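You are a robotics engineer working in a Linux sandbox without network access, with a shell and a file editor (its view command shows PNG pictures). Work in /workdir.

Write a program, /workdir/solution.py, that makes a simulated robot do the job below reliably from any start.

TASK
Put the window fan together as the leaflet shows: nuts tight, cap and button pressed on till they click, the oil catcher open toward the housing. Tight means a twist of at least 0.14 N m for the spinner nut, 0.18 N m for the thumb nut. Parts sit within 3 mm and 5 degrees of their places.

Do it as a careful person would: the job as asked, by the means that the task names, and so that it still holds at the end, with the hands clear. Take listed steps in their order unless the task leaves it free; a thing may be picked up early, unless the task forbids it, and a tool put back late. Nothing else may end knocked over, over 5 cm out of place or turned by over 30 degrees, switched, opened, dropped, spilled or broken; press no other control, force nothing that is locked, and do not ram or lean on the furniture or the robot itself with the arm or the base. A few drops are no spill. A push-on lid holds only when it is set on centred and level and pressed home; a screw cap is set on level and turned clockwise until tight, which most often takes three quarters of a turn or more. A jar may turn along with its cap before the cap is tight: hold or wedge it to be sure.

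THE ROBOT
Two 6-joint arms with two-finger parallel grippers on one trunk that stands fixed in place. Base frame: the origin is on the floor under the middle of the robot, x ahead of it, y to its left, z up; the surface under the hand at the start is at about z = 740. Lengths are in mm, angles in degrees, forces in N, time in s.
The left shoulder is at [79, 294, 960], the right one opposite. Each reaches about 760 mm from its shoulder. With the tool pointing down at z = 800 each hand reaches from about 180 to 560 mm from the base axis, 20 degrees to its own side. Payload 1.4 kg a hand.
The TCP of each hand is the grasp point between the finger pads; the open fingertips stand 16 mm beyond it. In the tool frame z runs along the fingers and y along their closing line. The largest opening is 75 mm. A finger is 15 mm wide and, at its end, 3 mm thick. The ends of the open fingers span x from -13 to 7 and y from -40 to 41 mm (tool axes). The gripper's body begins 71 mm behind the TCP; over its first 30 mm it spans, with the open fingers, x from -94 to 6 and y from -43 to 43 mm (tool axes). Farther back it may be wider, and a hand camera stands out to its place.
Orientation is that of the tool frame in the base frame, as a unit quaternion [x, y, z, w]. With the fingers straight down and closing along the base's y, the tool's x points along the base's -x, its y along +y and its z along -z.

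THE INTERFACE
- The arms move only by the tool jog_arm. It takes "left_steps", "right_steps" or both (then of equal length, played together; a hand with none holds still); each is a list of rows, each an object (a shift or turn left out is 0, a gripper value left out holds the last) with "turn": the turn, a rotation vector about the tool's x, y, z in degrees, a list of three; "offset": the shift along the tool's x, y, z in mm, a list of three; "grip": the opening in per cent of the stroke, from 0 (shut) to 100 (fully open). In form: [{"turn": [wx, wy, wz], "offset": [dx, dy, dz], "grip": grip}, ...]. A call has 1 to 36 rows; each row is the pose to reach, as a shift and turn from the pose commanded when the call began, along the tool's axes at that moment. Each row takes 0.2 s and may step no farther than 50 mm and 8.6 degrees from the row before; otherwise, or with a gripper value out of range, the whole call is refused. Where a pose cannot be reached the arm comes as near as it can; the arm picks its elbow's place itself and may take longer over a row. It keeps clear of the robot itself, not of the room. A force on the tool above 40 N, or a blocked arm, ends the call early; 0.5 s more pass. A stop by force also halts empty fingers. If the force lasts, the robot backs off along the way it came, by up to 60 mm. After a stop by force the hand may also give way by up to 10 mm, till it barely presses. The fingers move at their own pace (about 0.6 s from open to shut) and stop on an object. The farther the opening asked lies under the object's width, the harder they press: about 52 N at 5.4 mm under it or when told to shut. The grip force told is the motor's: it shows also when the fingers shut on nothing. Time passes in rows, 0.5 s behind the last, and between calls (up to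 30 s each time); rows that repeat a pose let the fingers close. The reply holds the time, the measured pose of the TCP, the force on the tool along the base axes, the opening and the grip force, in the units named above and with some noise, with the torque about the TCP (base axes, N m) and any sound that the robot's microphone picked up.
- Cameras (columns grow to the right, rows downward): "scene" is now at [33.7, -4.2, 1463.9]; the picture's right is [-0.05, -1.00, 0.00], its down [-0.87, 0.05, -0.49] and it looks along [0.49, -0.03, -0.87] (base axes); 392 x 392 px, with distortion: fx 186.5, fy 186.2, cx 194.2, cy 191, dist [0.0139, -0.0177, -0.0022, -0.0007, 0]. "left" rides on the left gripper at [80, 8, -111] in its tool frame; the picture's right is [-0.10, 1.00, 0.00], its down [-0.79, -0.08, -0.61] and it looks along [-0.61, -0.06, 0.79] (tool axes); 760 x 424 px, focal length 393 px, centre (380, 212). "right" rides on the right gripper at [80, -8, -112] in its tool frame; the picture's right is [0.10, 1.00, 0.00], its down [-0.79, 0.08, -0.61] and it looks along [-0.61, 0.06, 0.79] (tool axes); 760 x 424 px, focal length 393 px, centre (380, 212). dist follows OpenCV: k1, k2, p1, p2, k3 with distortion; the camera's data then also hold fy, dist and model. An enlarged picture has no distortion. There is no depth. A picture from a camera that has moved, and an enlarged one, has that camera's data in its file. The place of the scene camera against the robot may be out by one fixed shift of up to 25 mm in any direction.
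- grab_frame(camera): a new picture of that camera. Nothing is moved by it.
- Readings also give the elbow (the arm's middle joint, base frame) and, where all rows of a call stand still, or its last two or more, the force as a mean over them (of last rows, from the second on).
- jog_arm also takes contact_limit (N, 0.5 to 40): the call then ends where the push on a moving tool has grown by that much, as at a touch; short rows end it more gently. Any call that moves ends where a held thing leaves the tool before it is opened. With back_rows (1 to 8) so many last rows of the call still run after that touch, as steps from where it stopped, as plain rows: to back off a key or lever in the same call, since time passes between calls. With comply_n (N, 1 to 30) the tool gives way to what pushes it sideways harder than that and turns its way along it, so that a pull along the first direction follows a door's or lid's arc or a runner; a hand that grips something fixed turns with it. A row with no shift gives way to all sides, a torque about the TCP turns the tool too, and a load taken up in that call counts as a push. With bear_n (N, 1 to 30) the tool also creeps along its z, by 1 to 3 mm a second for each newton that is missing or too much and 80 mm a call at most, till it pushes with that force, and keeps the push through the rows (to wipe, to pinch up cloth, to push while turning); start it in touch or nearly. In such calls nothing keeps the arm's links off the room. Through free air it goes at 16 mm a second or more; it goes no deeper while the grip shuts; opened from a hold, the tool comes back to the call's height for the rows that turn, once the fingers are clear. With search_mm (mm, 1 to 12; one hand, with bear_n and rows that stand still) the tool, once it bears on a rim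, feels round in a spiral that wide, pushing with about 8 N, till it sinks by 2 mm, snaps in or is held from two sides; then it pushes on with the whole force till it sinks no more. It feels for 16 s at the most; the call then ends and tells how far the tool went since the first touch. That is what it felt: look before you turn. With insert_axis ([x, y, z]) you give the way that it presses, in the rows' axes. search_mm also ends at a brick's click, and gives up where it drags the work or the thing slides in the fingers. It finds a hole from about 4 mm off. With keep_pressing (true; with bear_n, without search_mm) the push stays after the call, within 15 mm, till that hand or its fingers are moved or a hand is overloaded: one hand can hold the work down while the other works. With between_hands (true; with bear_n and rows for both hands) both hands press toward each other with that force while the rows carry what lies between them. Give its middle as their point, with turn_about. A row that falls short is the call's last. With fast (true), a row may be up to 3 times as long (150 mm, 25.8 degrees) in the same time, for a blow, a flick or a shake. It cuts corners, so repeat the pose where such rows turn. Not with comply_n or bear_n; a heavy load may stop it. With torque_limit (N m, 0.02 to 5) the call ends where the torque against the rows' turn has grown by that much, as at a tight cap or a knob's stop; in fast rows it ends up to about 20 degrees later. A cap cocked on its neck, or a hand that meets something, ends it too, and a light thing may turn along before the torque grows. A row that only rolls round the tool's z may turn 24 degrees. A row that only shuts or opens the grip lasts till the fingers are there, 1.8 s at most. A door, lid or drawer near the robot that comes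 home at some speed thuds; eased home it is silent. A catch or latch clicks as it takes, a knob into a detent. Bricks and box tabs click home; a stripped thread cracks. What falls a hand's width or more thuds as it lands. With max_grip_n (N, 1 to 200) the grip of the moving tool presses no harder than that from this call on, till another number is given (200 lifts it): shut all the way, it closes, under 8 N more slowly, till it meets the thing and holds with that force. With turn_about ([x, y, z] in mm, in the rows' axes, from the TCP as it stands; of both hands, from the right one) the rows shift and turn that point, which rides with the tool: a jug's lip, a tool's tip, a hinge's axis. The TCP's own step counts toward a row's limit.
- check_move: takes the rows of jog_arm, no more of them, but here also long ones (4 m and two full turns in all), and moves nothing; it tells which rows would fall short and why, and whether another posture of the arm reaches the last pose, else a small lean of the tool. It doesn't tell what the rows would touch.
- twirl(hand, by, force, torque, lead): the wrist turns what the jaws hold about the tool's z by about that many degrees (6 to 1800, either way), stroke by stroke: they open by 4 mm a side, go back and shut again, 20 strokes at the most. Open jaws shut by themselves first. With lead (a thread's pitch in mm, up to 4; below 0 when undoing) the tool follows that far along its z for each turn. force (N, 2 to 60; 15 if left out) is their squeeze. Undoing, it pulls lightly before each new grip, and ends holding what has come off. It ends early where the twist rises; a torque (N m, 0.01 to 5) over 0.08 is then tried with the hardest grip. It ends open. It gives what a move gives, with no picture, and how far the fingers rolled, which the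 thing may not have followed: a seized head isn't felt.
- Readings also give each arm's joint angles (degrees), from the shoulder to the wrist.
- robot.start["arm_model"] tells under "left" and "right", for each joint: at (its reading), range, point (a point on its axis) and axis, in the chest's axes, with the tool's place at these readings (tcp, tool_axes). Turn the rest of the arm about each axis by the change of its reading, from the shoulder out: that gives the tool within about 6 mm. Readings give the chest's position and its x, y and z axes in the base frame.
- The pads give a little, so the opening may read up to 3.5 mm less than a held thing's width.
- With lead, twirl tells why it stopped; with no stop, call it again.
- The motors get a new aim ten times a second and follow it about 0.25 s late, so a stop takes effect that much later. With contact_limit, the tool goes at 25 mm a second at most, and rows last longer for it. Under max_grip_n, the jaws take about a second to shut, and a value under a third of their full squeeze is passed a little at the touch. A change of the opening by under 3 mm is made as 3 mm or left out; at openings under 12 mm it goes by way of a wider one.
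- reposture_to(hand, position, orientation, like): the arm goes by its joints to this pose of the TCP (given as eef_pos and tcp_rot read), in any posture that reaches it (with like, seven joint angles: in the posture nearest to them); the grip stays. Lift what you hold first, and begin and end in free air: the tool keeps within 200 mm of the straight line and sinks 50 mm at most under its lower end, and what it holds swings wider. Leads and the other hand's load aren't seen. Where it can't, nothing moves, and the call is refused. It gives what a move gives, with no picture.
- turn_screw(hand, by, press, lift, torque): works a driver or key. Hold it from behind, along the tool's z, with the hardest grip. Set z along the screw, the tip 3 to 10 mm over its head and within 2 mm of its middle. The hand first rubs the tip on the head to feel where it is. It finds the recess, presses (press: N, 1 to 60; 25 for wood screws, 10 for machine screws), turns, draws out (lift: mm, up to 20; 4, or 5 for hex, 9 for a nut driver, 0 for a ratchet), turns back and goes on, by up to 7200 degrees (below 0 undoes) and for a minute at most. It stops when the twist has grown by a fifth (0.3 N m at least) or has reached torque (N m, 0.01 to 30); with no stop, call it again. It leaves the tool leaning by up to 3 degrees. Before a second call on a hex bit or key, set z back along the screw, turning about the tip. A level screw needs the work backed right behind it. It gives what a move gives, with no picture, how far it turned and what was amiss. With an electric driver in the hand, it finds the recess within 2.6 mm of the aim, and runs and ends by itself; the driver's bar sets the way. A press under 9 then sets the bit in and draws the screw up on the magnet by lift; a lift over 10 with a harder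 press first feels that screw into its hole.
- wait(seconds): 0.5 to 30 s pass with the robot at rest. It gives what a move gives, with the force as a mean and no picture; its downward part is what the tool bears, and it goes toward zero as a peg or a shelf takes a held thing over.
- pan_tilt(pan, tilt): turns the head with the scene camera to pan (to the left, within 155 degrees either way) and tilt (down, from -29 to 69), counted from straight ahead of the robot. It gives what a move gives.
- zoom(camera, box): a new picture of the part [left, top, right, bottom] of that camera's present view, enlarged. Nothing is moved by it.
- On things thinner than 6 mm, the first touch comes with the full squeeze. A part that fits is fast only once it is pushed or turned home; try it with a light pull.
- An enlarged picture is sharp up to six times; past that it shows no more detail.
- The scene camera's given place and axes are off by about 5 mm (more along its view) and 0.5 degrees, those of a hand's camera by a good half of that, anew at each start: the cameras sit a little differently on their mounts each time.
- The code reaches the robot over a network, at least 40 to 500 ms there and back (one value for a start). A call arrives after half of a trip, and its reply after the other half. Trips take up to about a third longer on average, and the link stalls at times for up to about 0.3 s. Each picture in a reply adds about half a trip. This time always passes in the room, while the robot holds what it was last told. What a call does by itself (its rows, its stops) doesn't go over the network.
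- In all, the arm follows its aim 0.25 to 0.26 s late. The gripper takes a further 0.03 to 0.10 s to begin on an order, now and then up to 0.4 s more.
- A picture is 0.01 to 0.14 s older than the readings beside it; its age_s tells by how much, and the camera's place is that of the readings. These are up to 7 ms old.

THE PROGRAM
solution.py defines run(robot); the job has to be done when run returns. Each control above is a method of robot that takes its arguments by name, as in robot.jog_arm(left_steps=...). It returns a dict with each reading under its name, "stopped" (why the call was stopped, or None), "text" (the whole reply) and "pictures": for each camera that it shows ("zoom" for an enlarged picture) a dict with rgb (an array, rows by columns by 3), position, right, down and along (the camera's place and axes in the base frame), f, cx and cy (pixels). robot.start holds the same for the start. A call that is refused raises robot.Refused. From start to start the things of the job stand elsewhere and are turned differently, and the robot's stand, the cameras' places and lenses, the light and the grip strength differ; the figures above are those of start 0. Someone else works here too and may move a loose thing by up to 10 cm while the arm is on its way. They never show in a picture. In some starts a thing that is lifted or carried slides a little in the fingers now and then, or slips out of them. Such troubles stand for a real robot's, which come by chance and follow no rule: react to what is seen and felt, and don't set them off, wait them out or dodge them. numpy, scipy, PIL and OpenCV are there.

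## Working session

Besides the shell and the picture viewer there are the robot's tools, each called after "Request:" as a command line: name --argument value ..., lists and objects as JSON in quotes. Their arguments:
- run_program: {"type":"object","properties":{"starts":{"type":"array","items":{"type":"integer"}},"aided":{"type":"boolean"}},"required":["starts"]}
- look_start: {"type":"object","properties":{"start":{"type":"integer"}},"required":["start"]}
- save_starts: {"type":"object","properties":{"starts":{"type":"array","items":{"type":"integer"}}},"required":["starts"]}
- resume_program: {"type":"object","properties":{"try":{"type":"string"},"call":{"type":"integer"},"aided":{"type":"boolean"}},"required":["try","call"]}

Start 0 reads:
t: 0.0
left_eef_pos: [338.6, 202.9, 984.3]
left_tcp_rot: [0.001, 1.0, -0.006, 0.003]
left_contact_force: [-0.1, 0.1, 0.6]
left_wrist_torque: [0.02, 0.01, -0.02]
left_grip_width: 75.0
left_grasp_force: 0.1
left_joint angles: [16.5, 13.6, 0.0, 88.2, 77.5, 89.5, 16.4]
left_elbow: [138.9, 277.1, 1217.0]
right_eef_pos: [310.6, -121.3, 983.9]
right_tcp_rot: [-0.002, 1.0, 0.007, 0.003]
right_contact_force: [-0.5, 1.1, -0.9]
right_wrist_torque: [-0.05, -0.03, 0.02]
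right_grip_width: 75.0
right_grasp_force: 0.0
right_joint angles: [31.0, 15.4, 0.0, 86.1, 77.8, 89.5, 30.8]
right_elbow: [137.1, -254.1, 1213.9]
chest position: [-0.1, 0.1, 960.0]
chest axes: [[1.0, 0.0, 0.0], [0.0, 1.0, 0.0], [0.0, 0.0, 1.0]]
head pan, tilt: [-3.0, 60.7]
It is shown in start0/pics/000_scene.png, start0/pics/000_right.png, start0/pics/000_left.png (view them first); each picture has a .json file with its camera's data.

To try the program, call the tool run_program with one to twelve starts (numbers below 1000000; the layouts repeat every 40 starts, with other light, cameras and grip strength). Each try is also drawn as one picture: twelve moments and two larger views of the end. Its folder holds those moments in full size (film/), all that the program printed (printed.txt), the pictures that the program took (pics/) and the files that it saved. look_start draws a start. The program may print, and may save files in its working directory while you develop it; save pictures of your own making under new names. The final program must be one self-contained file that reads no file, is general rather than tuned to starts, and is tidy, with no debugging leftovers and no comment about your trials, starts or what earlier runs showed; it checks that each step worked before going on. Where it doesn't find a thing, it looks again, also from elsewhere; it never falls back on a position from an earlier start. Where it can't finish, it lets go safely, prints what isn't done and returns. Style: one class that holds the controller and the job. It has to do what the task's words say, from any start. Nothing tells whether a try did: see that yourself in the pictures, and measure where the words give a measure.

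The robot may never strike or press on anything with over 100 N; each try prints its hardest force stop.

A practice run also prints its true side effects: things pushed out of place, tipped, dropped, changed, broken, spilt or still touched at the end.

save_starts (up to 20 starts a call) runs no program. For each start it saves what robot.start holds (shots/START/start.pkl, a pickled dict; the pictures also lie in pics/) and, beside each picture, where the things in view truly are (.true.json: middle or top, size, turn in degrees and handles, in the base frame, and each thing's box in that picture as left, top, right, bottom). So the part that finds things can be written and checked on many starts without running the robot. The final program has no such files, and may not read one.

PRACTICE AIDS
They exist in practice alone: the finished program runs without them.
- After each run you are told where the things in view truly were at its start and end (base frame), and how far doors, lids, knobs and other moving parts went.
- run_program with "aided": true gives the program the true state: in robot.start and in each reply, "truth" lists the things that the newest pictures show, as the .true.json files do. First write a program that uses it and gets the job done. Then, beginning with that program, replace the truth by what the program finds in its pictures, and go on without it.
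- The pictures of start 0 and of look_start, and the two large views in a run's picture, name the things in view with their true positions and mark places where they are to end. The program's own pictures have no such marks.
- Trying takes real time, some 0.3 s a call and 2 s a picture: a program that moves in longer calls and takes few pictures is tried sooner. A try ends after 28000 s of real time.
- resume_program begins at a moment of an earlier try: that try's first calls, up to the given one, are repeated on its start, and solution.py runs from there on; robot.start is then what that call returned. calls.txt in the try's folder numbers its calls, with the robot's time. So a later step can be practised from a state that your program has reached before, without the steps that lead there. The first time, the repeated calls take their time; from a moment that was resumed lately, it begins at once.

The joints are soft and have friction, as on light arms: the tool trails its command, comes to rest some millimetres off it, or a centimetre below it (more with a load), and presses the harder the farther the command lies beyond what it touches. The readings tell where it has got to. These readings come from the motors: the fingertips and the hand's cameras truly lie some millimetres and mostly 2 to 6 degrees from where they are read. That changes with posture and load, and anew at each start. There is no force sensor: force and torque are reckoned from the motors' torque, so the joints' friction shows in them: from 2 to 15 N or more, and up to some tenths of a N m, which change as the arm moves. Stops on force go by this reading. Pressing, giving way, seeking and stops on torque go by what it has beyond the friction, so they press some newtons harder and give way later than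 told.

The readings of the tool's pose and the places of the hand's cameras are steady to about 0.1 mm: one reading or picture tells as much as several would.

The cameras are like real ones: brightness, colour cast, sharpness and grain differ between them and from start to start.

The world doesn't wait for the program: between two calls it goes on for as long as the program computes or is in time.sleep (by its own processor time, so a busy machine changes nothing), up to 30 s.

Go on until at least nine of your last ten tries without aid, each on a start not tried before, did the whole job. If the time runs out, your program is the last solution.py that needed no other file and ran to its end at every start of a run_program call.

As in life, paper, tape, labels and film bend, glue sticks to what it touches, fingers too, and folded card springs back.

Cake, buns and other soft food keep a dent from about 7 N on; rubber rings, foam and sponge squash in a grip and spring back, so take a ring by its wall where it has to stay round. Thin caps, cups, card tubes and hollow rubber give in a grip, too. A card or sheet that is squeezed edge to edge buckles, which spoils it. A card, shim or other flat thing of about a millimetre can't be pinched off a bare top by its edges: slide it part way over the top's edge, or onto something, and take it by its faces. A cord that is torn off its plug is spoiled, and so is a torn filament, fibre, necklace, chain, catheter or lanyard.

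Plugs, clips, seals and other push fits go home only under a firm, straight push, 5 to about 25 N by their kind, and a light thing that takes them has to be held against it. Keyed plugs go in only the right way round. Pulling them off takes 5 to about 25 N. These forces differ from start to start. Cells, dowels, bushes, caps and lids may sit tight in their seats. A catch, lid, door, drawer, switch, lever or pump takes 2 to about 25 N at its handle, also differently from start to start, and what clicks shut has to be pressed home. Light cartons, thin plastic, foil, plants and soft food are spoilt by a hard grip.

```bash
cd /workdir; ls -laR . | head -50; cat start0/pics/*.json; nproc; free -g; python3 -c "import cv2,scipy,numpy;print(cv2.__version__,scipy.__version__,numpy.__version__)"; pip list 2>/dev/null
```

```text
.:
total 16
drwxr-xr-x  4 agent agent 4096 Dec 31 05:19 .
drwxr-xr-x 22 root  root  4096 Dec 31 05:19 ..
drwxr-xr-x  2 agent agent 4096 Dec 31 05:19 pics
drwxr-xr-x  3 agent agent 4096 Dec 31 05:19 start0

./pics:
total 8
drwxr-xr-x 2 agent agent 4096 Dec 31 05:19 .
drwxr-xr-x 4 agent agent 4096 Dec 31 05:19 ..

./start0:
total 12
drwxr-xr-x 3 agent agent 4096 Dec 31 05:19 .
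drwxr-xr-x 4 agent agent 4096 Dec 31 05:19 ..
drwxr-xr-x 2 agent agent 4096 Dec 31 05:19 pics

./start0/pics:
total 1012
drwxr-xr-x 2 agent agent   4096 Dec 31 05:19 .
drwxr-xr-x 3 agent agent   4096 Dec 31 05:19 ..
-rw-r--r-- 1 agent agent    197 Jan  1  1970 000_left.json
-rw-r--r-- 1 agent agent 366608 Jan  1  1970 000_left.png
-rw-r--r-- 1 agent agent    196 Jan  1  1970 000_right.json
-rw-r--r-- 1 agent agent 386133 Jan  1  1970 000_right.png
-rw-r--r-- 1 agent agent    273 Jan  1  1970 000_scene.json
-rw-r--r-- 1 agent agent 254626 Jan  1  1970 000_scene.png
{"position": [257.6, 212.4, 1095.4], "right": [0.0986, 0.9951, -0.0113], "down": [0.7831, -0.0705, 0.6179], "along": [0.614, -0.0697, -0.7862], "f": 393.0, "cx": 380.0, "cy": 212.0, "age_s": 0.031}{"position": [230.2, -130.8, 1095.2], "right": [-0.1007, 0.9948, 0.0127], "down": [0.7844, 0.0715, 0.6161], "along": [0.6121, 0.072, -0.7876], "f": 393.0, "cx": 380.0, "cy": 212.0, "age_s": 0.038}{"position": [33.7, -4.2, 1463.9], "right": [-0.053, -0.9986, 0.0], "down": [-0.8707, 0.0462, -0.4896], "along": [0.4889, -0.026, -0.8719], "f": 186.5, "cx": 194.2, "cy": 191.0, "fy": 186.2, "dist": [0.0139, -0.0177, -0.0022, -0.0007, 0], "model": "radial", "age_s": 0.042}2
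               total        used        free      shared  buff/cache   available
Mem:               3           0           3           0           0           3
Swap:              0           0           0
4.12.0 1.16.1 2.3.5
```

View /workdir/start0/pics/000_scene.png

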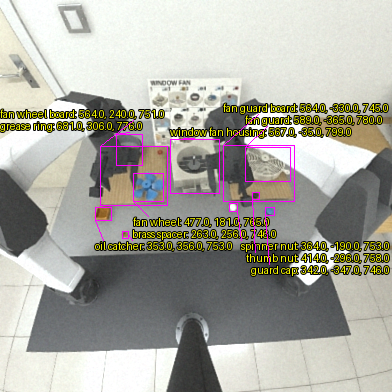

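View /workdir/start0/pics/000_right.png

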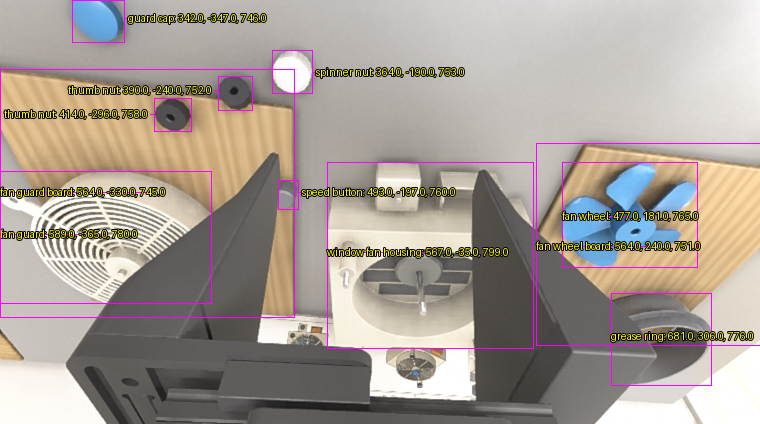

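View /workdir/start0/pics/000_left.png

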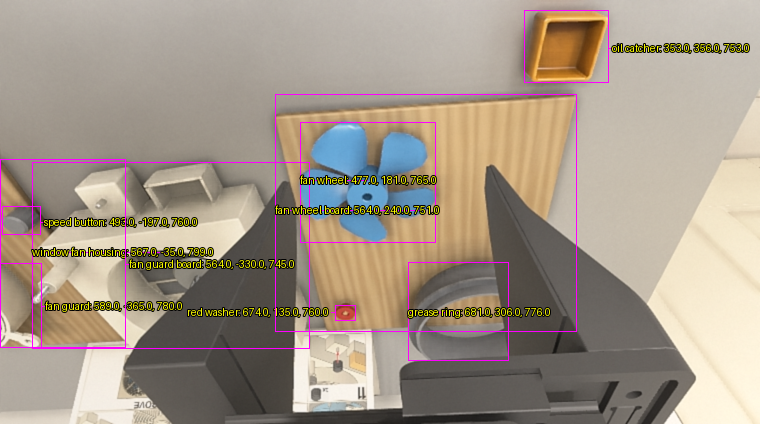

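Request:
save_starts --starts '[0,1,2,3,4,5,6,7,8,9,10,11,12,13,14,15,16,17,18,19]'

```text
shots/0: start.pkl, pics/000_scene.true.json, pics/000_right.true.json, pics/000_left.true.json
shots/1: start.pkl, pics/000_scene.true.json, pics/000_right.true.json, pics/000_left.true.json
shots/2: start.pkl, pics/000_scene.true.json, pics/000_right.true.json, pics/000_left.true.json
shots/3: start.pkl, pics/000_scene.true.json, pics/000_right.true.json, pics/000_left.true.json
shots/4: start.pkl, pics/000_scene.true.json, pics/000_right.true.json, pics/000_left.true.json
shots/5: start.pkl, pics/000_scene.true.json, pics/000_right.true.json, pics/000_left.true.json
shots/6: start.pkl, pics/000_scene.true.json, pics/000_right.true.json, pics/000_left.true.json
shots/7: start.pkl, pics/000_scene.true.json, pics/000_right.true.json, pics/000_left.true.json
shots/8: start.pkl, pics/000_scene.true.json, pics/000_right.true.json, pics/000_left.true.json
shots/9: start.pkl, pics/000_scene.true.json, pics/000_right.true.json, pics/000_left.true.json
shots/10: start.pkl, pics/000_scene.true.json, pics/000_right.true.json, pics/000_left.true.json
shots/11: start.pkl, pics/000_scene.true.json, pics/000_right.true.json, pics/000_left.true.json
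shots/12: start.pkl, pics/000_scene.true.json, pics/000_right.true.json, pics/000_left.true.json
shots/13: start.pkl, pics/000_scene.true.json, pics/000_right.true.json, pics/000_left.true.json
shots/14: start.pkl, pics/000_scene.true.json, pics/000_right.true.json, pics/000_left.true.json
shots/15: start.pkl, pics/000_scene.true.json, pics/000_right.true.json, pics/000_left.true.json
shots/16: start.pkl, pics/000_scene.true.json, pics/000_right.true.json, pics/000_left.true.json
shots/17: start.pkl, pics/000_scene.true.json, pics/000_right.true.json, pics/000_left.true.json
shots/18: start.pkl, pics/000_scene.true.json, pics/000_right.true.json, pics/000_left.true.json
shots/19: start.pkl, pics/000_scene.true.json, pics/000_right.true.json, pics/000_left.true.json
```

```bash
cd /workdir; cat > solution.py <<'E'
import numpy as np, pickle
from PIL import Image
def run(robot):
    s=robot.start
    print({k:v for k,v in s.items() if k!='pictures'})
    print([m for m in dir(robot) if not m.startswith('_')])
    for i,b in enumerate([[140,70,250,180],[145,75,205,135],[190,75,250,135],[145,100,205,160],[190,100,250,160],[162,135,228,201]]):
        r=robot.zoom(camera='scene',box=b)
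        p=r['pictures']['zoom']
        print(r['text'],{k:v for k,v in p.items() if k!='rgb'},p['rgb'].shape)
    r=robot.pan_tilt(pan=0,tilt=40)
    print({k:v for k,v in r.items() if k!='pictures'}, r['pictures'].keys())
E
```

```text
(no output)
```

Request:
run_program --starts '[0]' --aided true

```text
start 0: the program ran to its end; ended at 3 s after 7 calls; force stops 0; side effects: none; picture: runs/002_start0/film.png
truly, at the start (base frame, mm): window fan housing middle [567.0, -35.0, 799.0], turned -84.0 degrees; brass spacer middle [263.0, 256.0, 746.0], turned -143.0 degrees; grease ring middle [681.0, 306.0, 776.0], turned -109.0 degrees; fan wheel middle [477.0, 181.0, 765.0], turned -90.0 degrees; red washer middle [674.0, 135.0, 760.0], turned -90.0 degrees; fan guard middle [589.0, -365.0, 780.0], turned 95.0 degrees; oil catcher middle [353.0, 356.0, 753.0], turned -93.0 degrees; spinner nut middle [364.0, -190.0, 753.0], turned 22.0 degrees; thumb nut middle [390.0, -240.0, 752.0], turned -101.0 degrees; thumb nut middle [414.0, -296.0, 758.0], turned 109.0 degrees; guard cap middle [342.0, -347.0, 746.0], turned 89.0 degrees; speed button middle [493.0, -197.0, 760.0], turned 70.0 degrees; fan wheel board middle [564.0, 240.0, 751.0], turned -90.0 degrees; fan guard board middle [564.0, -330.0, 745.0], turned -90.0 degrees
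truly, at the end (base frame, mm): window fan housing middle [567.0, -35.0, 799.0], turned -84.0 degrees; brass spacer middle [263.0, 256.0, 746.0], turned -143.0 degrees; grease ring middle [681.0, 306.0, 776.0], turned -109.0 degrees; fan wheel middle [477.0, 181.0, 765.0], turned -90.0 degrees; red washer middle [674.0, 135.0, 760.0], turned -90.0 degrees; fan guard middle [589.0, -365.0, 780.0], turned 95.0 degrees; oil catcher middle [353.0, 356.0, 753.0], turned -93.0 degrees; spinner nut middle [364.0, -190.0, 753.0], turned 22.0 degrees; thumb nut middle [390.0, -240.0, 752.0], turned -101.0 degrees; thumb nut middle [414.0, -296.0, 758.0], turned 109.0 degrees; guard cap middle [342.0, -347.0, 746.0], turned 89.0 degrees; speed button middle [493.0, -197.0, 760.0], turned 70.0 degrees; fan wheel board middle [564.0, 240.0, 751.0], turned -90.0 degrees; fan guard board middle [564.0, -330.0, 745.0], turned -90.0 degrees
 1217.0], 'right_eef_pos': [310.7, -121.3, 983.9], 'right_tcp_rot': [-0.002, 1.0, 0.007, 0.003], 'right_contact_force': [-0.5, -0.1, 0.0], 'right_wrist_torque': [0.03, 0.03, -0.01], 'right_grip_width': 75.0, 'right_grasp_force': 0.0, 'right_joint angles': [31.0, 15.4, 0.0, 86.1, 77.8, 89.5, 30.8], 'right_elbow': [137.1, -254.1, 1213.9], 'chest position': [-0.1, 0.1, 960.0], 'chest axes': [[1.0, 0.0, 0.0], [0.0, 1.0, 0.0], [0.0, 0.0, 1.0]], 'head pan, tilt': [0.0, 40.1], 'truth': [{'name': 'window fan housing', 'centre': [567.0, -35.0, 799.0], 'size': [210.0, 252.0, 119.0], 'yaw': -84.0, 'tilt': 0, 'foot_top_z': [740.0, 859.0]}, {'name': 'brass spacer', 'centre': [263.0, 256.0, 746.0], 'size': [22.0, 22.0, 12.0], 'yaw': -143.0, 'tilt': 0, 'foot_top_z': [740.0, 752.0]}, {'name': 'grease ring', 'centre': [681.0, 306.0, 776.0], 'size': [178.0, 178.0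, 52.0], 'yaw': -109.0, 'tilt': 0, 'foot_top_z': [750.0, 802.0]}, {'name': 'fan wheel', 'centre': [477.0, 181.0, 765.0], 'size': [140.0, 140.0, 30.0], 'yaw': -90.0, 'tilt': 0, 'foot_top_z': [750.0, 780.0]}, {'name': 'red washer', 'centre': [674.0, 135.0, 760.0], 'size': [26.0, 26.0, 5.0], 'yaw': -90.0, 'tilt': 0, 'foot_top_z': [758.0, 763.0]}, {'name': 'fan guard', 'centre': [589.0, -365.0, 780.0], 'size': [193.0, 193.0, 60.0], 'yaw': 95.0, 'tilt': 0, 'foot_top_z': [750.0, 810.0]}, {'name': 'oil catcher', 'centre': [353.0, 356.0, 753.0], 'size': [50.0, 26.0, 50.0], 'yaw': -93.0, 'tilt': 90, 'foot_top_z': [740.0, 766.0]}, {'name': 'spinner nut', 'centre': [364.0, -190.0, 753.0], 'size': [32.0, 32.0, 26.0], 'yaw': 22.0, 'tilt': 0, 'foot_top_z': [740.0, 766.0]}, {'name': 'thumb nut', 'centre': [390.0, -240.0, 752.0], 'size': [27.0, 27.0, 16.0], 'yaw': -101.0, 'tilt': 46, 'foot_top_z': [735.0, 770.0]}, {'name': 'thumb nut', 'centre': [414.0, -296.0, 758.0], 'size': [27.0, 27.0, 16.0], 'yaw': 109.0, 'tilt': 0, 'foot_top_z': [750.0, 766.0]}, {'name': 'guard cap', 'centre': [342.0, -347.0, 746.0], 'size': [34.0, 34.0, 13.0], 'yaw': 89.0, 'tilt': 0, 'foot_top_z': [740.0, 753.0]}, {'name': 'speed button', 'centre': [493.0, -197.0, 760.0], 'size': [25.0, 25.0, 20.0], 'yaw': 70.0, 'tilt': 0, 'foot_top_z': [750.0, 770.0]}, {'name': 'fan wheel board', 'centre': [564.0, 240.0, 751.0], 'size': [280.0, 330.0, 22.0], 'yaw': -90.0, 'tilt': 0, 'foot_top_z': [740.0, 762.0]}, {'name': 'fan guard board', 'centre': [564.0, -330.0, 745.0], 'size': [280.0, 330.0, 10.0], 'yaw': -90.0, 'tilt': 0, 'foot_top_z': [740.0, 750.0]}]} dict_keys([])
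```

```bash
cd /workdir; ls -R runs | head -40; cut -c1-3500 runs/002_start0/printed.txt | head -30; cat runs/002_start0/calls.txt; cat shots/0/pics/000_scene.true.json
```

```text
runs:
002_start0

runs/002_start0:
calls.txt
film
film.png
pics
printed.txt
solution.py

runs/002_start0/film:
00_0s.png
01_0s.png
02_0s.png
03_0s.png
04_0s.png
05_0s.png
06_3s.png
07_3s.png
08_3s.png
09_3s.png
10_3s.png
11_3s.png

runs/002_start0/pics:
000_left.json
000_left.png
000_right.json
000_right.png
000_scene.json
000_scene.png
001_zoom.json
001_zoom.png
002_zoom.json
002_zoom.png
003_zoom.json
003_zoom.png
004_zoom.json
004_zoom.png
{'stopped': None, 'text': 't: 0.0\nleft_eef_pos: [338.6, 202.9, 984.3]\nleft_tcp_rot: [0.001, 1.0, -0.006, 0.003]\nleft_contact_force: [-0.1, 0.1, 0.6]\nleft_wrist_torque: [0.02, 0.01, -0.02]\nleft_grip_width: 75.0\nleft_grasp_force: 0.1\nleft_joint angles: [16.5, 13.6, 0.0, 88.2, 77.5, 89.5, 16.4]\nleft_elbow: [138.9, 277.1, 1217.0]\nright_eef_pos: [310.6, -121.3, 983.9]\nright_tcp_rot: [-0.002, 1.0, 0.007, 0.003]\nright_contact_force: [-0.5, 1.1, -0.9]\nright_wrist_torque: [-0.05, -0.03, 0.02]\nright_grip_width: 75.0\nright_grasp_force: 0.0\nright_joint angles: [31.0, 15.4, 0.0, 86.1, 77.8, 89.5, 30.8]\nright_elbow: [137.1, -254.1, 1213.9]\nchest position: [-0.1, 0.1, 960.0]\nchest axes: [[1.0, 0.0, 0.0], [0.0, 1.0, 0.0], [0.0, 0.0, 1.0]]\nhead pan, tilt: [-3.0, 60.7]', 't': 0.0, 'left_eef_pos': [338.6, 202.9, 984.3], 'left_tcp_rot': [0.001, 1.0, -0.006, 0.003], 'left_contact_force': [-0.1, 0.1, 0.6], 'left_wrist_torque': [0.02, 0.01, -0.02], 'left_grip_width': 75.0, 'left_grasp_force': 0.1, 'left_joint angles': [16.5, 13.6, 0.0, 88.2, 77.5, 89.5, 16.4], 'left_elbow': [138.9, 277.1, 1217.0], 'right_eef_pos': [310.6, -121.3, 983.9], 'right_tcp_rot': [-0.002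, 1.0, 0.007, 0.003], 'right_contact_force': [-0.5, 1.1, -0.9], 'right_wrist_torque': [-0.05, -0.03, 0.02], 'right_grip_width': 75.0, 'right_grasp_force': 0.0, 'right_joint angles': [31.0, 15.4, 0.0, 86.1, 77.8, 89.5, 30.8], 'right_elbow': [137.1, -254.1, 1213.9], 'chest position': [-0.1, 0.1, 960.0], 'chest axes': [[1.0, 0.0, 0.0], [0.0, 1.0, 0.0], [0.0, 0.0, 1.0]], 'head pan, tilt': [-3.0, 60.7], 'truth': [{'name': 'window fan housing', 'centre': [567.0, -35.0, 799.0], 'size': [210.0, 252.0, 119.0], 'yaw': -84.0, 'tilt': 0, 'foot_top_z': [740.0, 859.0]}, {'name': 'brass spacer', 'centre': [263.0, 256.0, 746.0], 'size': [22.0, 22.0, 12.0], 'yaw': -143.0, 'tilt': 0, 'foot_top_z': [740.0, 752.0]}, {'name': 'grease ring', 'centre': [681.0, 306.0, 776.0], 'size': [178.0, 178.0, 52.0], 'yaw': -109.0, 'tilt': 0, 'foot_top_z': [750.0, 802.0]}, {'name': 'fan wheel', 'centre': [477.0, 181.0, 765.0], 'size': [140.0, 140.0, 30.0], 'yaw': -90.0, 'tilt': 0, 'foot_top_z': [750.0, 780.0]}, {'name': 'red washer', 'centre': [674.0, 135.0, 760.0], 'size': [26.0, 26.0, 5.0], 'yaw': -90.0, 'tilt': 0, 'foot_top_z': [758.0, 763.0]}, {'name': 'fan guard', 'centre': [589.0, -365.0, 780.0], 'size': [193.0, 193.0, 60.0], 'yaw': 95.0, 'tilt': 0, 'foot_top_z': [750.0, 810.0]}, {'name': 'oil catcher', 'centre': [353.0, 356.0, 753.0], 'size': [50.0, 26.0, 50.0], 'yaw': -93.0, 'tilt': 90, 'foot_top_z': [740.0, 766.0]}, {'name': 'spinner nut', 'centre': [364.0, -190.0, 753.0], 'size': [32.0, 32.0, 26.0], 'yaw': 22.0, 'tilt': 0, 'foot_top_z': [740.0, 766.0]}, {'name': 'thumb nut', 'centre': [390.0, -240.0, 752.0], 'size': [27.0, 27.0, 16.0], 'yaw': -101.0, 'tilt': 46, 'foot_top_z': [735.0, 770.0]}, {'name': 'thumb nut', 'centre': [414.0, -296.0, 758.0], 'size': [27.0, 27.0, 16.0], 'yaw': 109.0, 'tilt':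 0, 'foot_top_z': [750.0, 766.0]}, {'name': 'guard cap', 'centre': [342.0, -347.0, 746.0], 'size': [34.0, 34.0, 13.0], 'yaw': 89.0, 'tilt': 0, 'foot_top_z': [740.0, 753.0]}, {'name': 'speed button', 'centre': [493.0, -197.0, 760.0], 'size': [25.0, 25.0, 20.0], 'yaw': 70.0, 'tilt': 0, 'foot_top_z': [750.0, 770.0]}, {'name': 'fan wheel board', 'centre': [564.0, 240.0, 751.0], 'size': [280.0, 330.0, 22.0], 'yaw': -90.0, 'tilt': 0, 'foot_top_z': [740.0, 762.0]}, {'name': 'fan guard board', 'centre': [564.0, -330.0, 745.0]
['Refused', 'start']
3.57 times; it has an f, cx and cy of its own {'position': array([  33.7,   -4.2, 1463.9]), 'right': array([-0.053 , -0.9986,  0.    ]), 'down': array([-0.8707,  0.0462, -0.4896]), 'along': array([ 0.4889, -0.026 , -0.8719]), 'f': 665.7, 'cx': 193.0, 'cy': 430.4, 'age_s': 0.031} (392, 392, 3)
6.56 times; it has an f, cx and cy of its own {'position': array([  33.7,   -4.2, 1463.9]), 'right': array([-0.053 , -0.9986,  0.    ]), 'down': array([-0.8707,  0.0462, -0.4896]), 'along': array([ 0.4889, -0.026 , -0.8719]), 'f': 1223.1, 'cx': 321.2, 'cy': 757.4, 'age_s': 0.017} (392, 392, 3)
6.56 times; it has an f, cx and cy of its own {'position': array([  33.7,   -4.2, 1463.9]), 'right': array([-0.053 , -0.9986,  0.    ]), 'down': array([-0.8707,  0.0462, -0.4896]), 'along': array([ 0.4889, -0.026 , -0.8719]), 'f': 1223.1, 'cx': 27.1, 'cy': 757.4, 'age_s': 0.04} (392, 392, 3)
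6.55 times; it has an f, cx and cy of its own {'position': array([  33.7,   -4.2, 1463.9]), 'right': array([-0.053 , -0.9986,  0.    ]), 'down': array([-0.8707,  0.0462, -0.4896]), 'along': array([ 0.4889, -0.026 , -0.8719]), 'f': 1221.1, 'cx': 321.3, 'cy': 594.2, 'age_s': 0.03} (392, 392, 3)
6.54 times; it has an f, cx and cy of its own {'position': array([  33.7,   -4.2, 1463.9]), 'right': array([-0.053 , -0.9986,  0.    ]), 'down': array([-0.8707,  0.0462, -0.4896]), 'along': array([ 0.4889, -0.026 , -0.8719]), 'f': 1219.1, 'cx': 27.6, 'cy': 593.5, 'age_s': 0.043} (392, 392, 3)
5.95 times; it has an f, cx and cy of its own {'position': array([  33.7,   -4.2, 1463.9]), 'right': array([-0.053 , -0.9986,  0.    ]), 'down': array([-0.8707,  0.0462, -0.4896]), 'along': array([ 0.4889, -0.026 , -0.8719]), 'f': 1108.8, 'cx': 191.0, 'cy': 332.4, 'age_s': 0.032} (392, 392, 3)
{'stopped': None, 'text': 't: 2.5\nleft_eef_pos: [338.7, 203.0, 984.3]\nleft_tcp_rot: [0.0, 1.0, -0.006, 0.003]\nleft_contact_force: [0.0, -0.1, -0.6]\nleft_wrist_torque: [0.0, 0.0, -0.02]\nleft_grip_width: 75.0\nleft_grasp_force: 0.0\nleft_joint angles: [16.4, 13.6, 0.0, 88.2, 77.5, 89.5, 16.4]\nleft_elbow: [138.9, 277.1, 1217.0]\nright_eef_pos: [310.7, -121.3, 983.9]\nright_tcp_rot: [-0.002, 1.0, 0.007, 0.003]\nright_contact_force: [-0.5, -0.1, 0.0]\nright_wrist_torque: [0.03, 0.03, -0.01]\nright_grip_width: 75.0\nright_grasp_force: 0.0\nright_joint angles: [31.0, 15.4, 0.0, 86.1, 77.8, 89.5, 30.8]\nright_elbow: [137.1, -254.1, 1213.9]\nchest position: [-0.1, 0.1, 960.0]\nchest axes: [[1.0, 0.0, 0.0], [0.0, 1.0, 0.0], [0.0, 0.0, 1.0]]\nhead pan, tilt: [0.0, 40.1]', 't': 2.5, 'left_eef_pos': [338.7, 203.0, 984.3], 'left_tcp_rot': [0.0, 1.0, -0.006, 0.003], 'left_contact_force': [0.0, -0.1, -0.6], 'left_wrist_torque':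 [0.0, 0.0, -0.02], 'left_grip_width': 75.0, 'left_grasp_force': 0.0, 'left_joint angles': [16.4, 13.6, 0.0, 88.2, 77.5, 89.5, 16.4], 'left_elbow': [138.9, 277.1, 1217.0], 'right_eef_pos': [310.7, -121.3, 983.9], 'right_tcp_rot': [-0.002, 1.0, 0.007, 0.003], 'right_contact_force': [-0.5, -0.1, 0.0], 'right_wrist_torque': [0.03, 0.03, -0.01], 'right_grip_width': 75.0, 'right_grasp_force': 0.0, 'right_joint angles': [31.0, 15.4, 0.0, 86.1, 77.8, 89.5, 30.8], 'right_elbow': [137.1, -254.1, 1213.9], 'chest position': [-0.1, 0.1, 960.0], 'chest axes': [[1.0, 0.0, 0.0], [0.0, 1.0, 0.0], [0.0, 0.0, 1.0]], 'head pan, tilt': [0.0, 40.1], 'truth': [{'name': 'window fan housing', 'centre': [567.0, -35.0, 799.0], 'size': [210.0, 252.0, 119.0], 'yaw': -84.0, 'tilt': 0, 'foot_top_z': [740.0, 859.0]}, {'name': 'brass spacer', 'centre': [263.0, 256.0, 746.0], 'size': [22.0, 22.0, 12.0], 'yaw': -143.0, 'tilt': 0, 'foot_top_z': [740.0, 752.0]}, {'name': 'grease ring', 'centre': [681.0, 306.0, 776.0], 'size': [178.0, 178.0, 52.0], 'yaw': -109.0, 'tilt': 0, 'foot_top_z': [750.0, 802.0]}, {'name': 'fan wheel', 'centre': [477.0, 181.0, 765.0], 'size': [140.0, 140.0, 30.0], 'yaw': -90.0, 'tilt': 0, 'foot_top_z': [750.0, 780.0]}, {'name': 'red washer', 'centre': [674.0, 135.0, 760.0], 'size': [26.0, 26.0, 5.0], 'yaw': -90.0, 'tilt': 0, 'foot_top_z': [758.0, 763.0]}, {'name': 'fan guard', 'centre': [589.0, -365.0, 780.0], 'size': [193.0, 193.0, 60.0], 'yaw': 95.0, 'tilt': 0, 'foot_top_z': [750.0, 810.0]}, {'name': 'oil catcher', 'centre': [353.0, 356.0, 753.0], 'size': [50.0, 26.0, 50.0], 'yaw': -93.0, 'tilt': 90, 'foot_top_z': [740.0, 766.0]}, {'name': 'spinner nut', 'centre': [364.0, -190.0, 753.0], 'size': [32.0, 32.0, 26.0], 'yaw': 22.0, 'tilt': 0, 'foot_top_z': [740.0, 766.0]}, {'name': 'thumb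 nut', 'centre': [390.0, -240.0, 752.0], 'size': [27.0, 27.0, 16.0], 'yaw': -101.0, 'tilt': 46, 'foot_top_z': [735.0, 770.0]}, {'name': 'thumb nut', 'centre': [414.0, -296.0, 758.0], 'size': [27.0, 27.0, 16.0], 'yaw': 109.0, 'tilt': 0, 'foot_top_z': [750.0, 766.0]}, {'name': 'guard cap', 'centre': [342.0, -347.0, 746.0], 'size': [34.0, 34.0, 13.0], 'yaw': 89.0, 'tilt': 0, 'foot_top_z': [740.0, 753.0]}, {'name': 'speed button', 'centre': [493.0, -197.0, 760.0], 'size': [25.0, 25.0, 20.0], 'yaw': 70.0, 'tilt': 0, 'foot_top_z': [750.0, 770.0]}, {'name': 'fan wheel board', 'centre': [564.0, 240.0, 751.0], 'size': [280.0, 330.0, 22.0], 'yaw': -90.0, 'tilt': 0, 'foot_top_z': [740.0, 762.0]}, {'name': 'fan guard board', 'centre': [564.0, -330.0, 745.0], 'size': 
1 0.1 s zoom
2 0.3 s zoom
3 0.5 s zoom
4 0.7 s zoom
5 0.9 s zoom
6 1.1 s zoom
7 2.5 s pan_tilt
{"time_s": 0.0, "things": [{"name": "window fan housing", "centre": [567.0, -35.0, 799.0], "size": [210.0, 252.0, 119.0], "yaw": -84.0, "tilt": 0, "foot_top_z": [740.0, 859.0], "box": [170, 139, 219, 193]}, {"name": "brass spacer", "centre": [263.0, 256.0, 746.0], "size": [22.0, 22.0, 12.0], "yaw": -143.0, "tilt": 0, "foot_top_z": [740.0, 752.0], "box": [122, 231, 128, 238]}, {"name": "grease ring", "centre": [681.0, 306.0, 776.0], "size": [178.0, 178.0, 52.0], "yaw": -109.0, "tilt": 0, "foot_top_z": [750.0, 802.0], "box": [116, 134, 142, 165]}, {"name": "fan wheel", "centre": [477.0, 181.0, 765.0], "size": [140.0, 140.0, 30.0], "yaw": -90.0, "tilt": 0, "foot_top_z": [750.0, 780.0], "box": [133, 173, 163, 201]}, {"name": "red washer", "centre": [674.0, 135.0, 760.0], "size": [26.0, 26.0, 5.0], "yaw": -90.0, "tilt": 0, "foot_top_z": [758.0, 763.0]}, {"name": "fan guard", "centre": [589.0, -365.0, 780.0], "size": [193.0, 193.0,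 60.0], "yaw": 95.0, "tilt": 0, "foot_top_z": [750.0, 810.0], "box": [245, 147, 290, 181]}, {"name": "oil catcher", "centre": [353.0, 356.0, 753.0], "size": [50.0, 26.0, 50.0], "yaw": -93.0, "tilt": 90, "foot_top_z": [740.0, 766.0], "box": [95, 207, 111, 220]}, {"name": "spinner nut", "centre": [364.0, -190.0, 753.0], "size": [32.0, 32.0, 26.0], "yaw": 22.0, "tilt": 0, "foot_top_z": [740.0, 766.0], "box": [229, 203, 237, 211]}, {"name": "thumb nut", "centre": [390.0, -240.0, 752.0], "size": [27.0, 27.0, 16.0], "yaw": -101.0, "tilt": 46, "foot_top_z": [735.0, 770.0]}, {"name": "thumb nut", "centre": [414.0, -296.0, 758.0], "size": [27.0, 27.0, 16.0], "yaw": 109.0, "tilt": 0, "foot_top_z": [750.0, 766.0], "box": [252, 192, 259, 199]}, {"name": "guard cap", "centre": [342.0, -347.0, 746.0], "size": [34.0, 34.0, 13.0], "yaw": 89.0, "tilt": 0, "foot_top_z": [740.0, 753.0], "box": [265, 207, 274, 215]}, {"name": "speed button", "centre": [493.0, -197.0, 760.0], "size": [25.0, 25.0, 20.0], "yaw": 70.0, "tilt": 0, "foot_top_z": [750.0, 770.0]}, {"name": "fan wheel board", "centre": [564.0, 240.0, 751.0], "size": [280.0, 330.0, 22.0], "yaw": -90.0, "tilt": 0, "foot_top_z": [740.0, 762.0], "box": [100, 146, 167, 205]}, {"name": "fan guard board", "centre": [564.0, -330.0, 745.0], "size": [280.0, 330.0, 10.0], "yaw": -90.0, "tilt": 0, "foot_top_z": [740.0, 750.0], "box": [223, 145, 294, 201]}]}
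```

View /workdir/runs/002_start0/film.png

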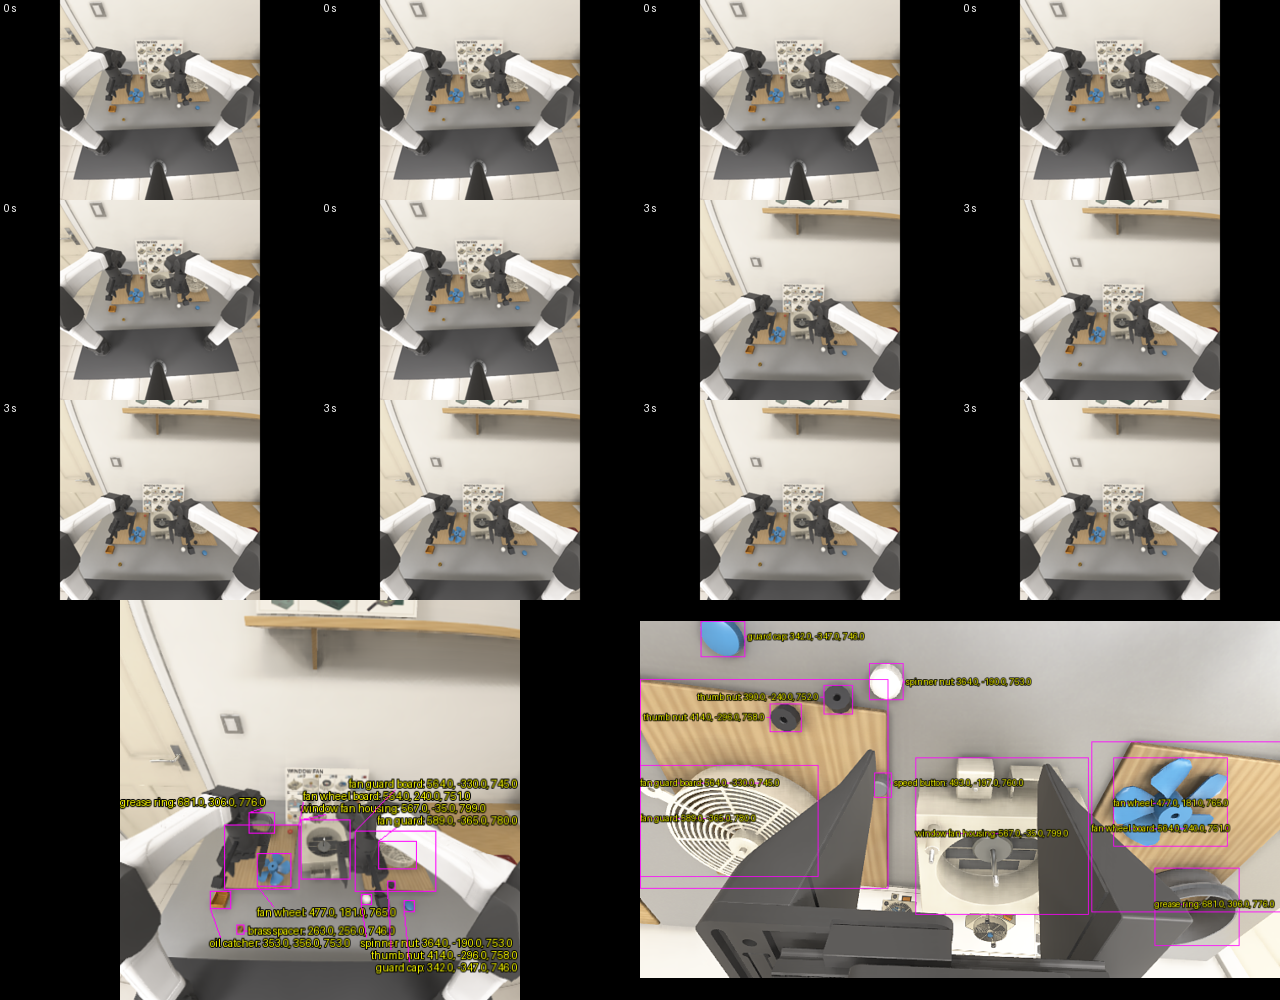

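```bash
cd /workdir; mkdir -p tools tmp; cat > tools/mont.py <<'E'
import sys
from PIL import Image
# mont.py out cols scale files...
out,cols,sc=sys.argv[1],int(sys.argv[2]),float(sys.argv[3])
ims=[Image.open(f).convert('RGB') for f in sys.argv[4:]]
ims=[i.resize((int(i.width*sc),int(i.height*sc)),Image.LANCZOS) for i in ims]
w=max(i.width for i in ims);h=max(i.height for i in ims)
rows=(len(ims)+cols-1)//cols
M=Image.new('RGB',(w*cols,h*rows))
for k,i in enumerate(ims): M.paste(i,((k%cols)*w,(k//cols)*h))
M.save(out)
E
python3 tools/mont.py tmp/a.png 3 1.6 runs/002_start0/pics/00[1-6]_zoom.png
python3 -c "
import pickle
s=pickle.load(open('shots/0/start.pkl','rb'))
print(s.keys()); print(s['arm_model'])"
```

```text
dict_keys(['stopped', 'text', 't', 'left_eef_pos', 'left_tcp_rot', 'left_contact_force', 'left_wrist_torque', 'left_grip_width', 'left_grasp_force', 'left_joint angles', 'left_elbow', 'right_eef_pos', 'right_tcp_rot', 'right_contact_force', 'right_wrist_torque', 'right_grip_width', 'right_grasp_force', 'right_joint angles', 'right_elbow', 'chest position', 'chest axes', 'head pan, tilt', 'pictures', 'arm_model'])
{'left': {'at': [16.48, 13.64, 0.0, 88.24, 77.54, 89.48, 16.42], 'range': [[-148.0, 173.0], [-88.0, 118.0], [0.0, 0.0], [2.0, 175.0], [-88.0, 88.0], [2.0, 178.0], [-118.0, 118.0]], 'point': [[60.0, 300.0, -40.9], [79.2, 294.3, 0.0], [79.2, 294.3, 0.0], [138.9, 276.6, 256.6], [380.6, 205.1, 264.8], [419.2, 193.8, 191.3], [381.6, 204.5, 155.6]], 'axis': [[0.0, 0.0, -1.0], [0.2836, 0.9589, 0.0], [0.0, 0.0, 0.0], [0.2836, 0.9589, 0.0], [0.2836, 0.9589, 0.0], [0.9589, -0.2836, 0.0102], [-0.0072, 0.0116, 0.9999]], 'slides': [False, False, False, False, False, False, False], 'tcp': [338.5, 203.1, 24.3], 'tool_axes': [[-1.0, 0.001, -0.0072], [0.0011, 0.9999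, -0.0116], [0.0072, -0.0116, -0.9999]]}, 'right': {'at': [31.0, 15.42, 0.0, 86.14, 77.8, 89.49, 30.82], 'range': [[-148.0, 173.0], [-88.0, 118.0], [0.0, 0.0], [2.0, 175.0], [-88.0, 88.0], [2.0, 178.0], [-118.0, 118.0]], 'point': [[60.0, -300.0, -40.9], [77.1, -289.7, 0.0], [77.1, -289.7, 0.0], [137.3, -253.5, 254.5], [353.4, -123.7, 264.2], [387.9, -103.0, 190.6], [354.3, -122.8, 154.9]], 'axis': [[0.0, 0.0, 1.0], [-0.515, 0.8572, 0.0], [0.0, 0.0, 0.0], [-0.515, 0.8572, 0.0], [-0.515, 0.8572, 0.0], [-0.8572, -0.5149, -0.0113], [0.0051, 0.0135, -0.9999]], 'slides': [False, False, False, False, False, False, False], 'tcp': [310.9, -121.2, 23.7], 'tool_axes': [[-1.0, -0.0031, -0.0051], [-0.0031, 0.9999, 0.0135], [0.0051, 0.0135, -0.9999]]}}
```

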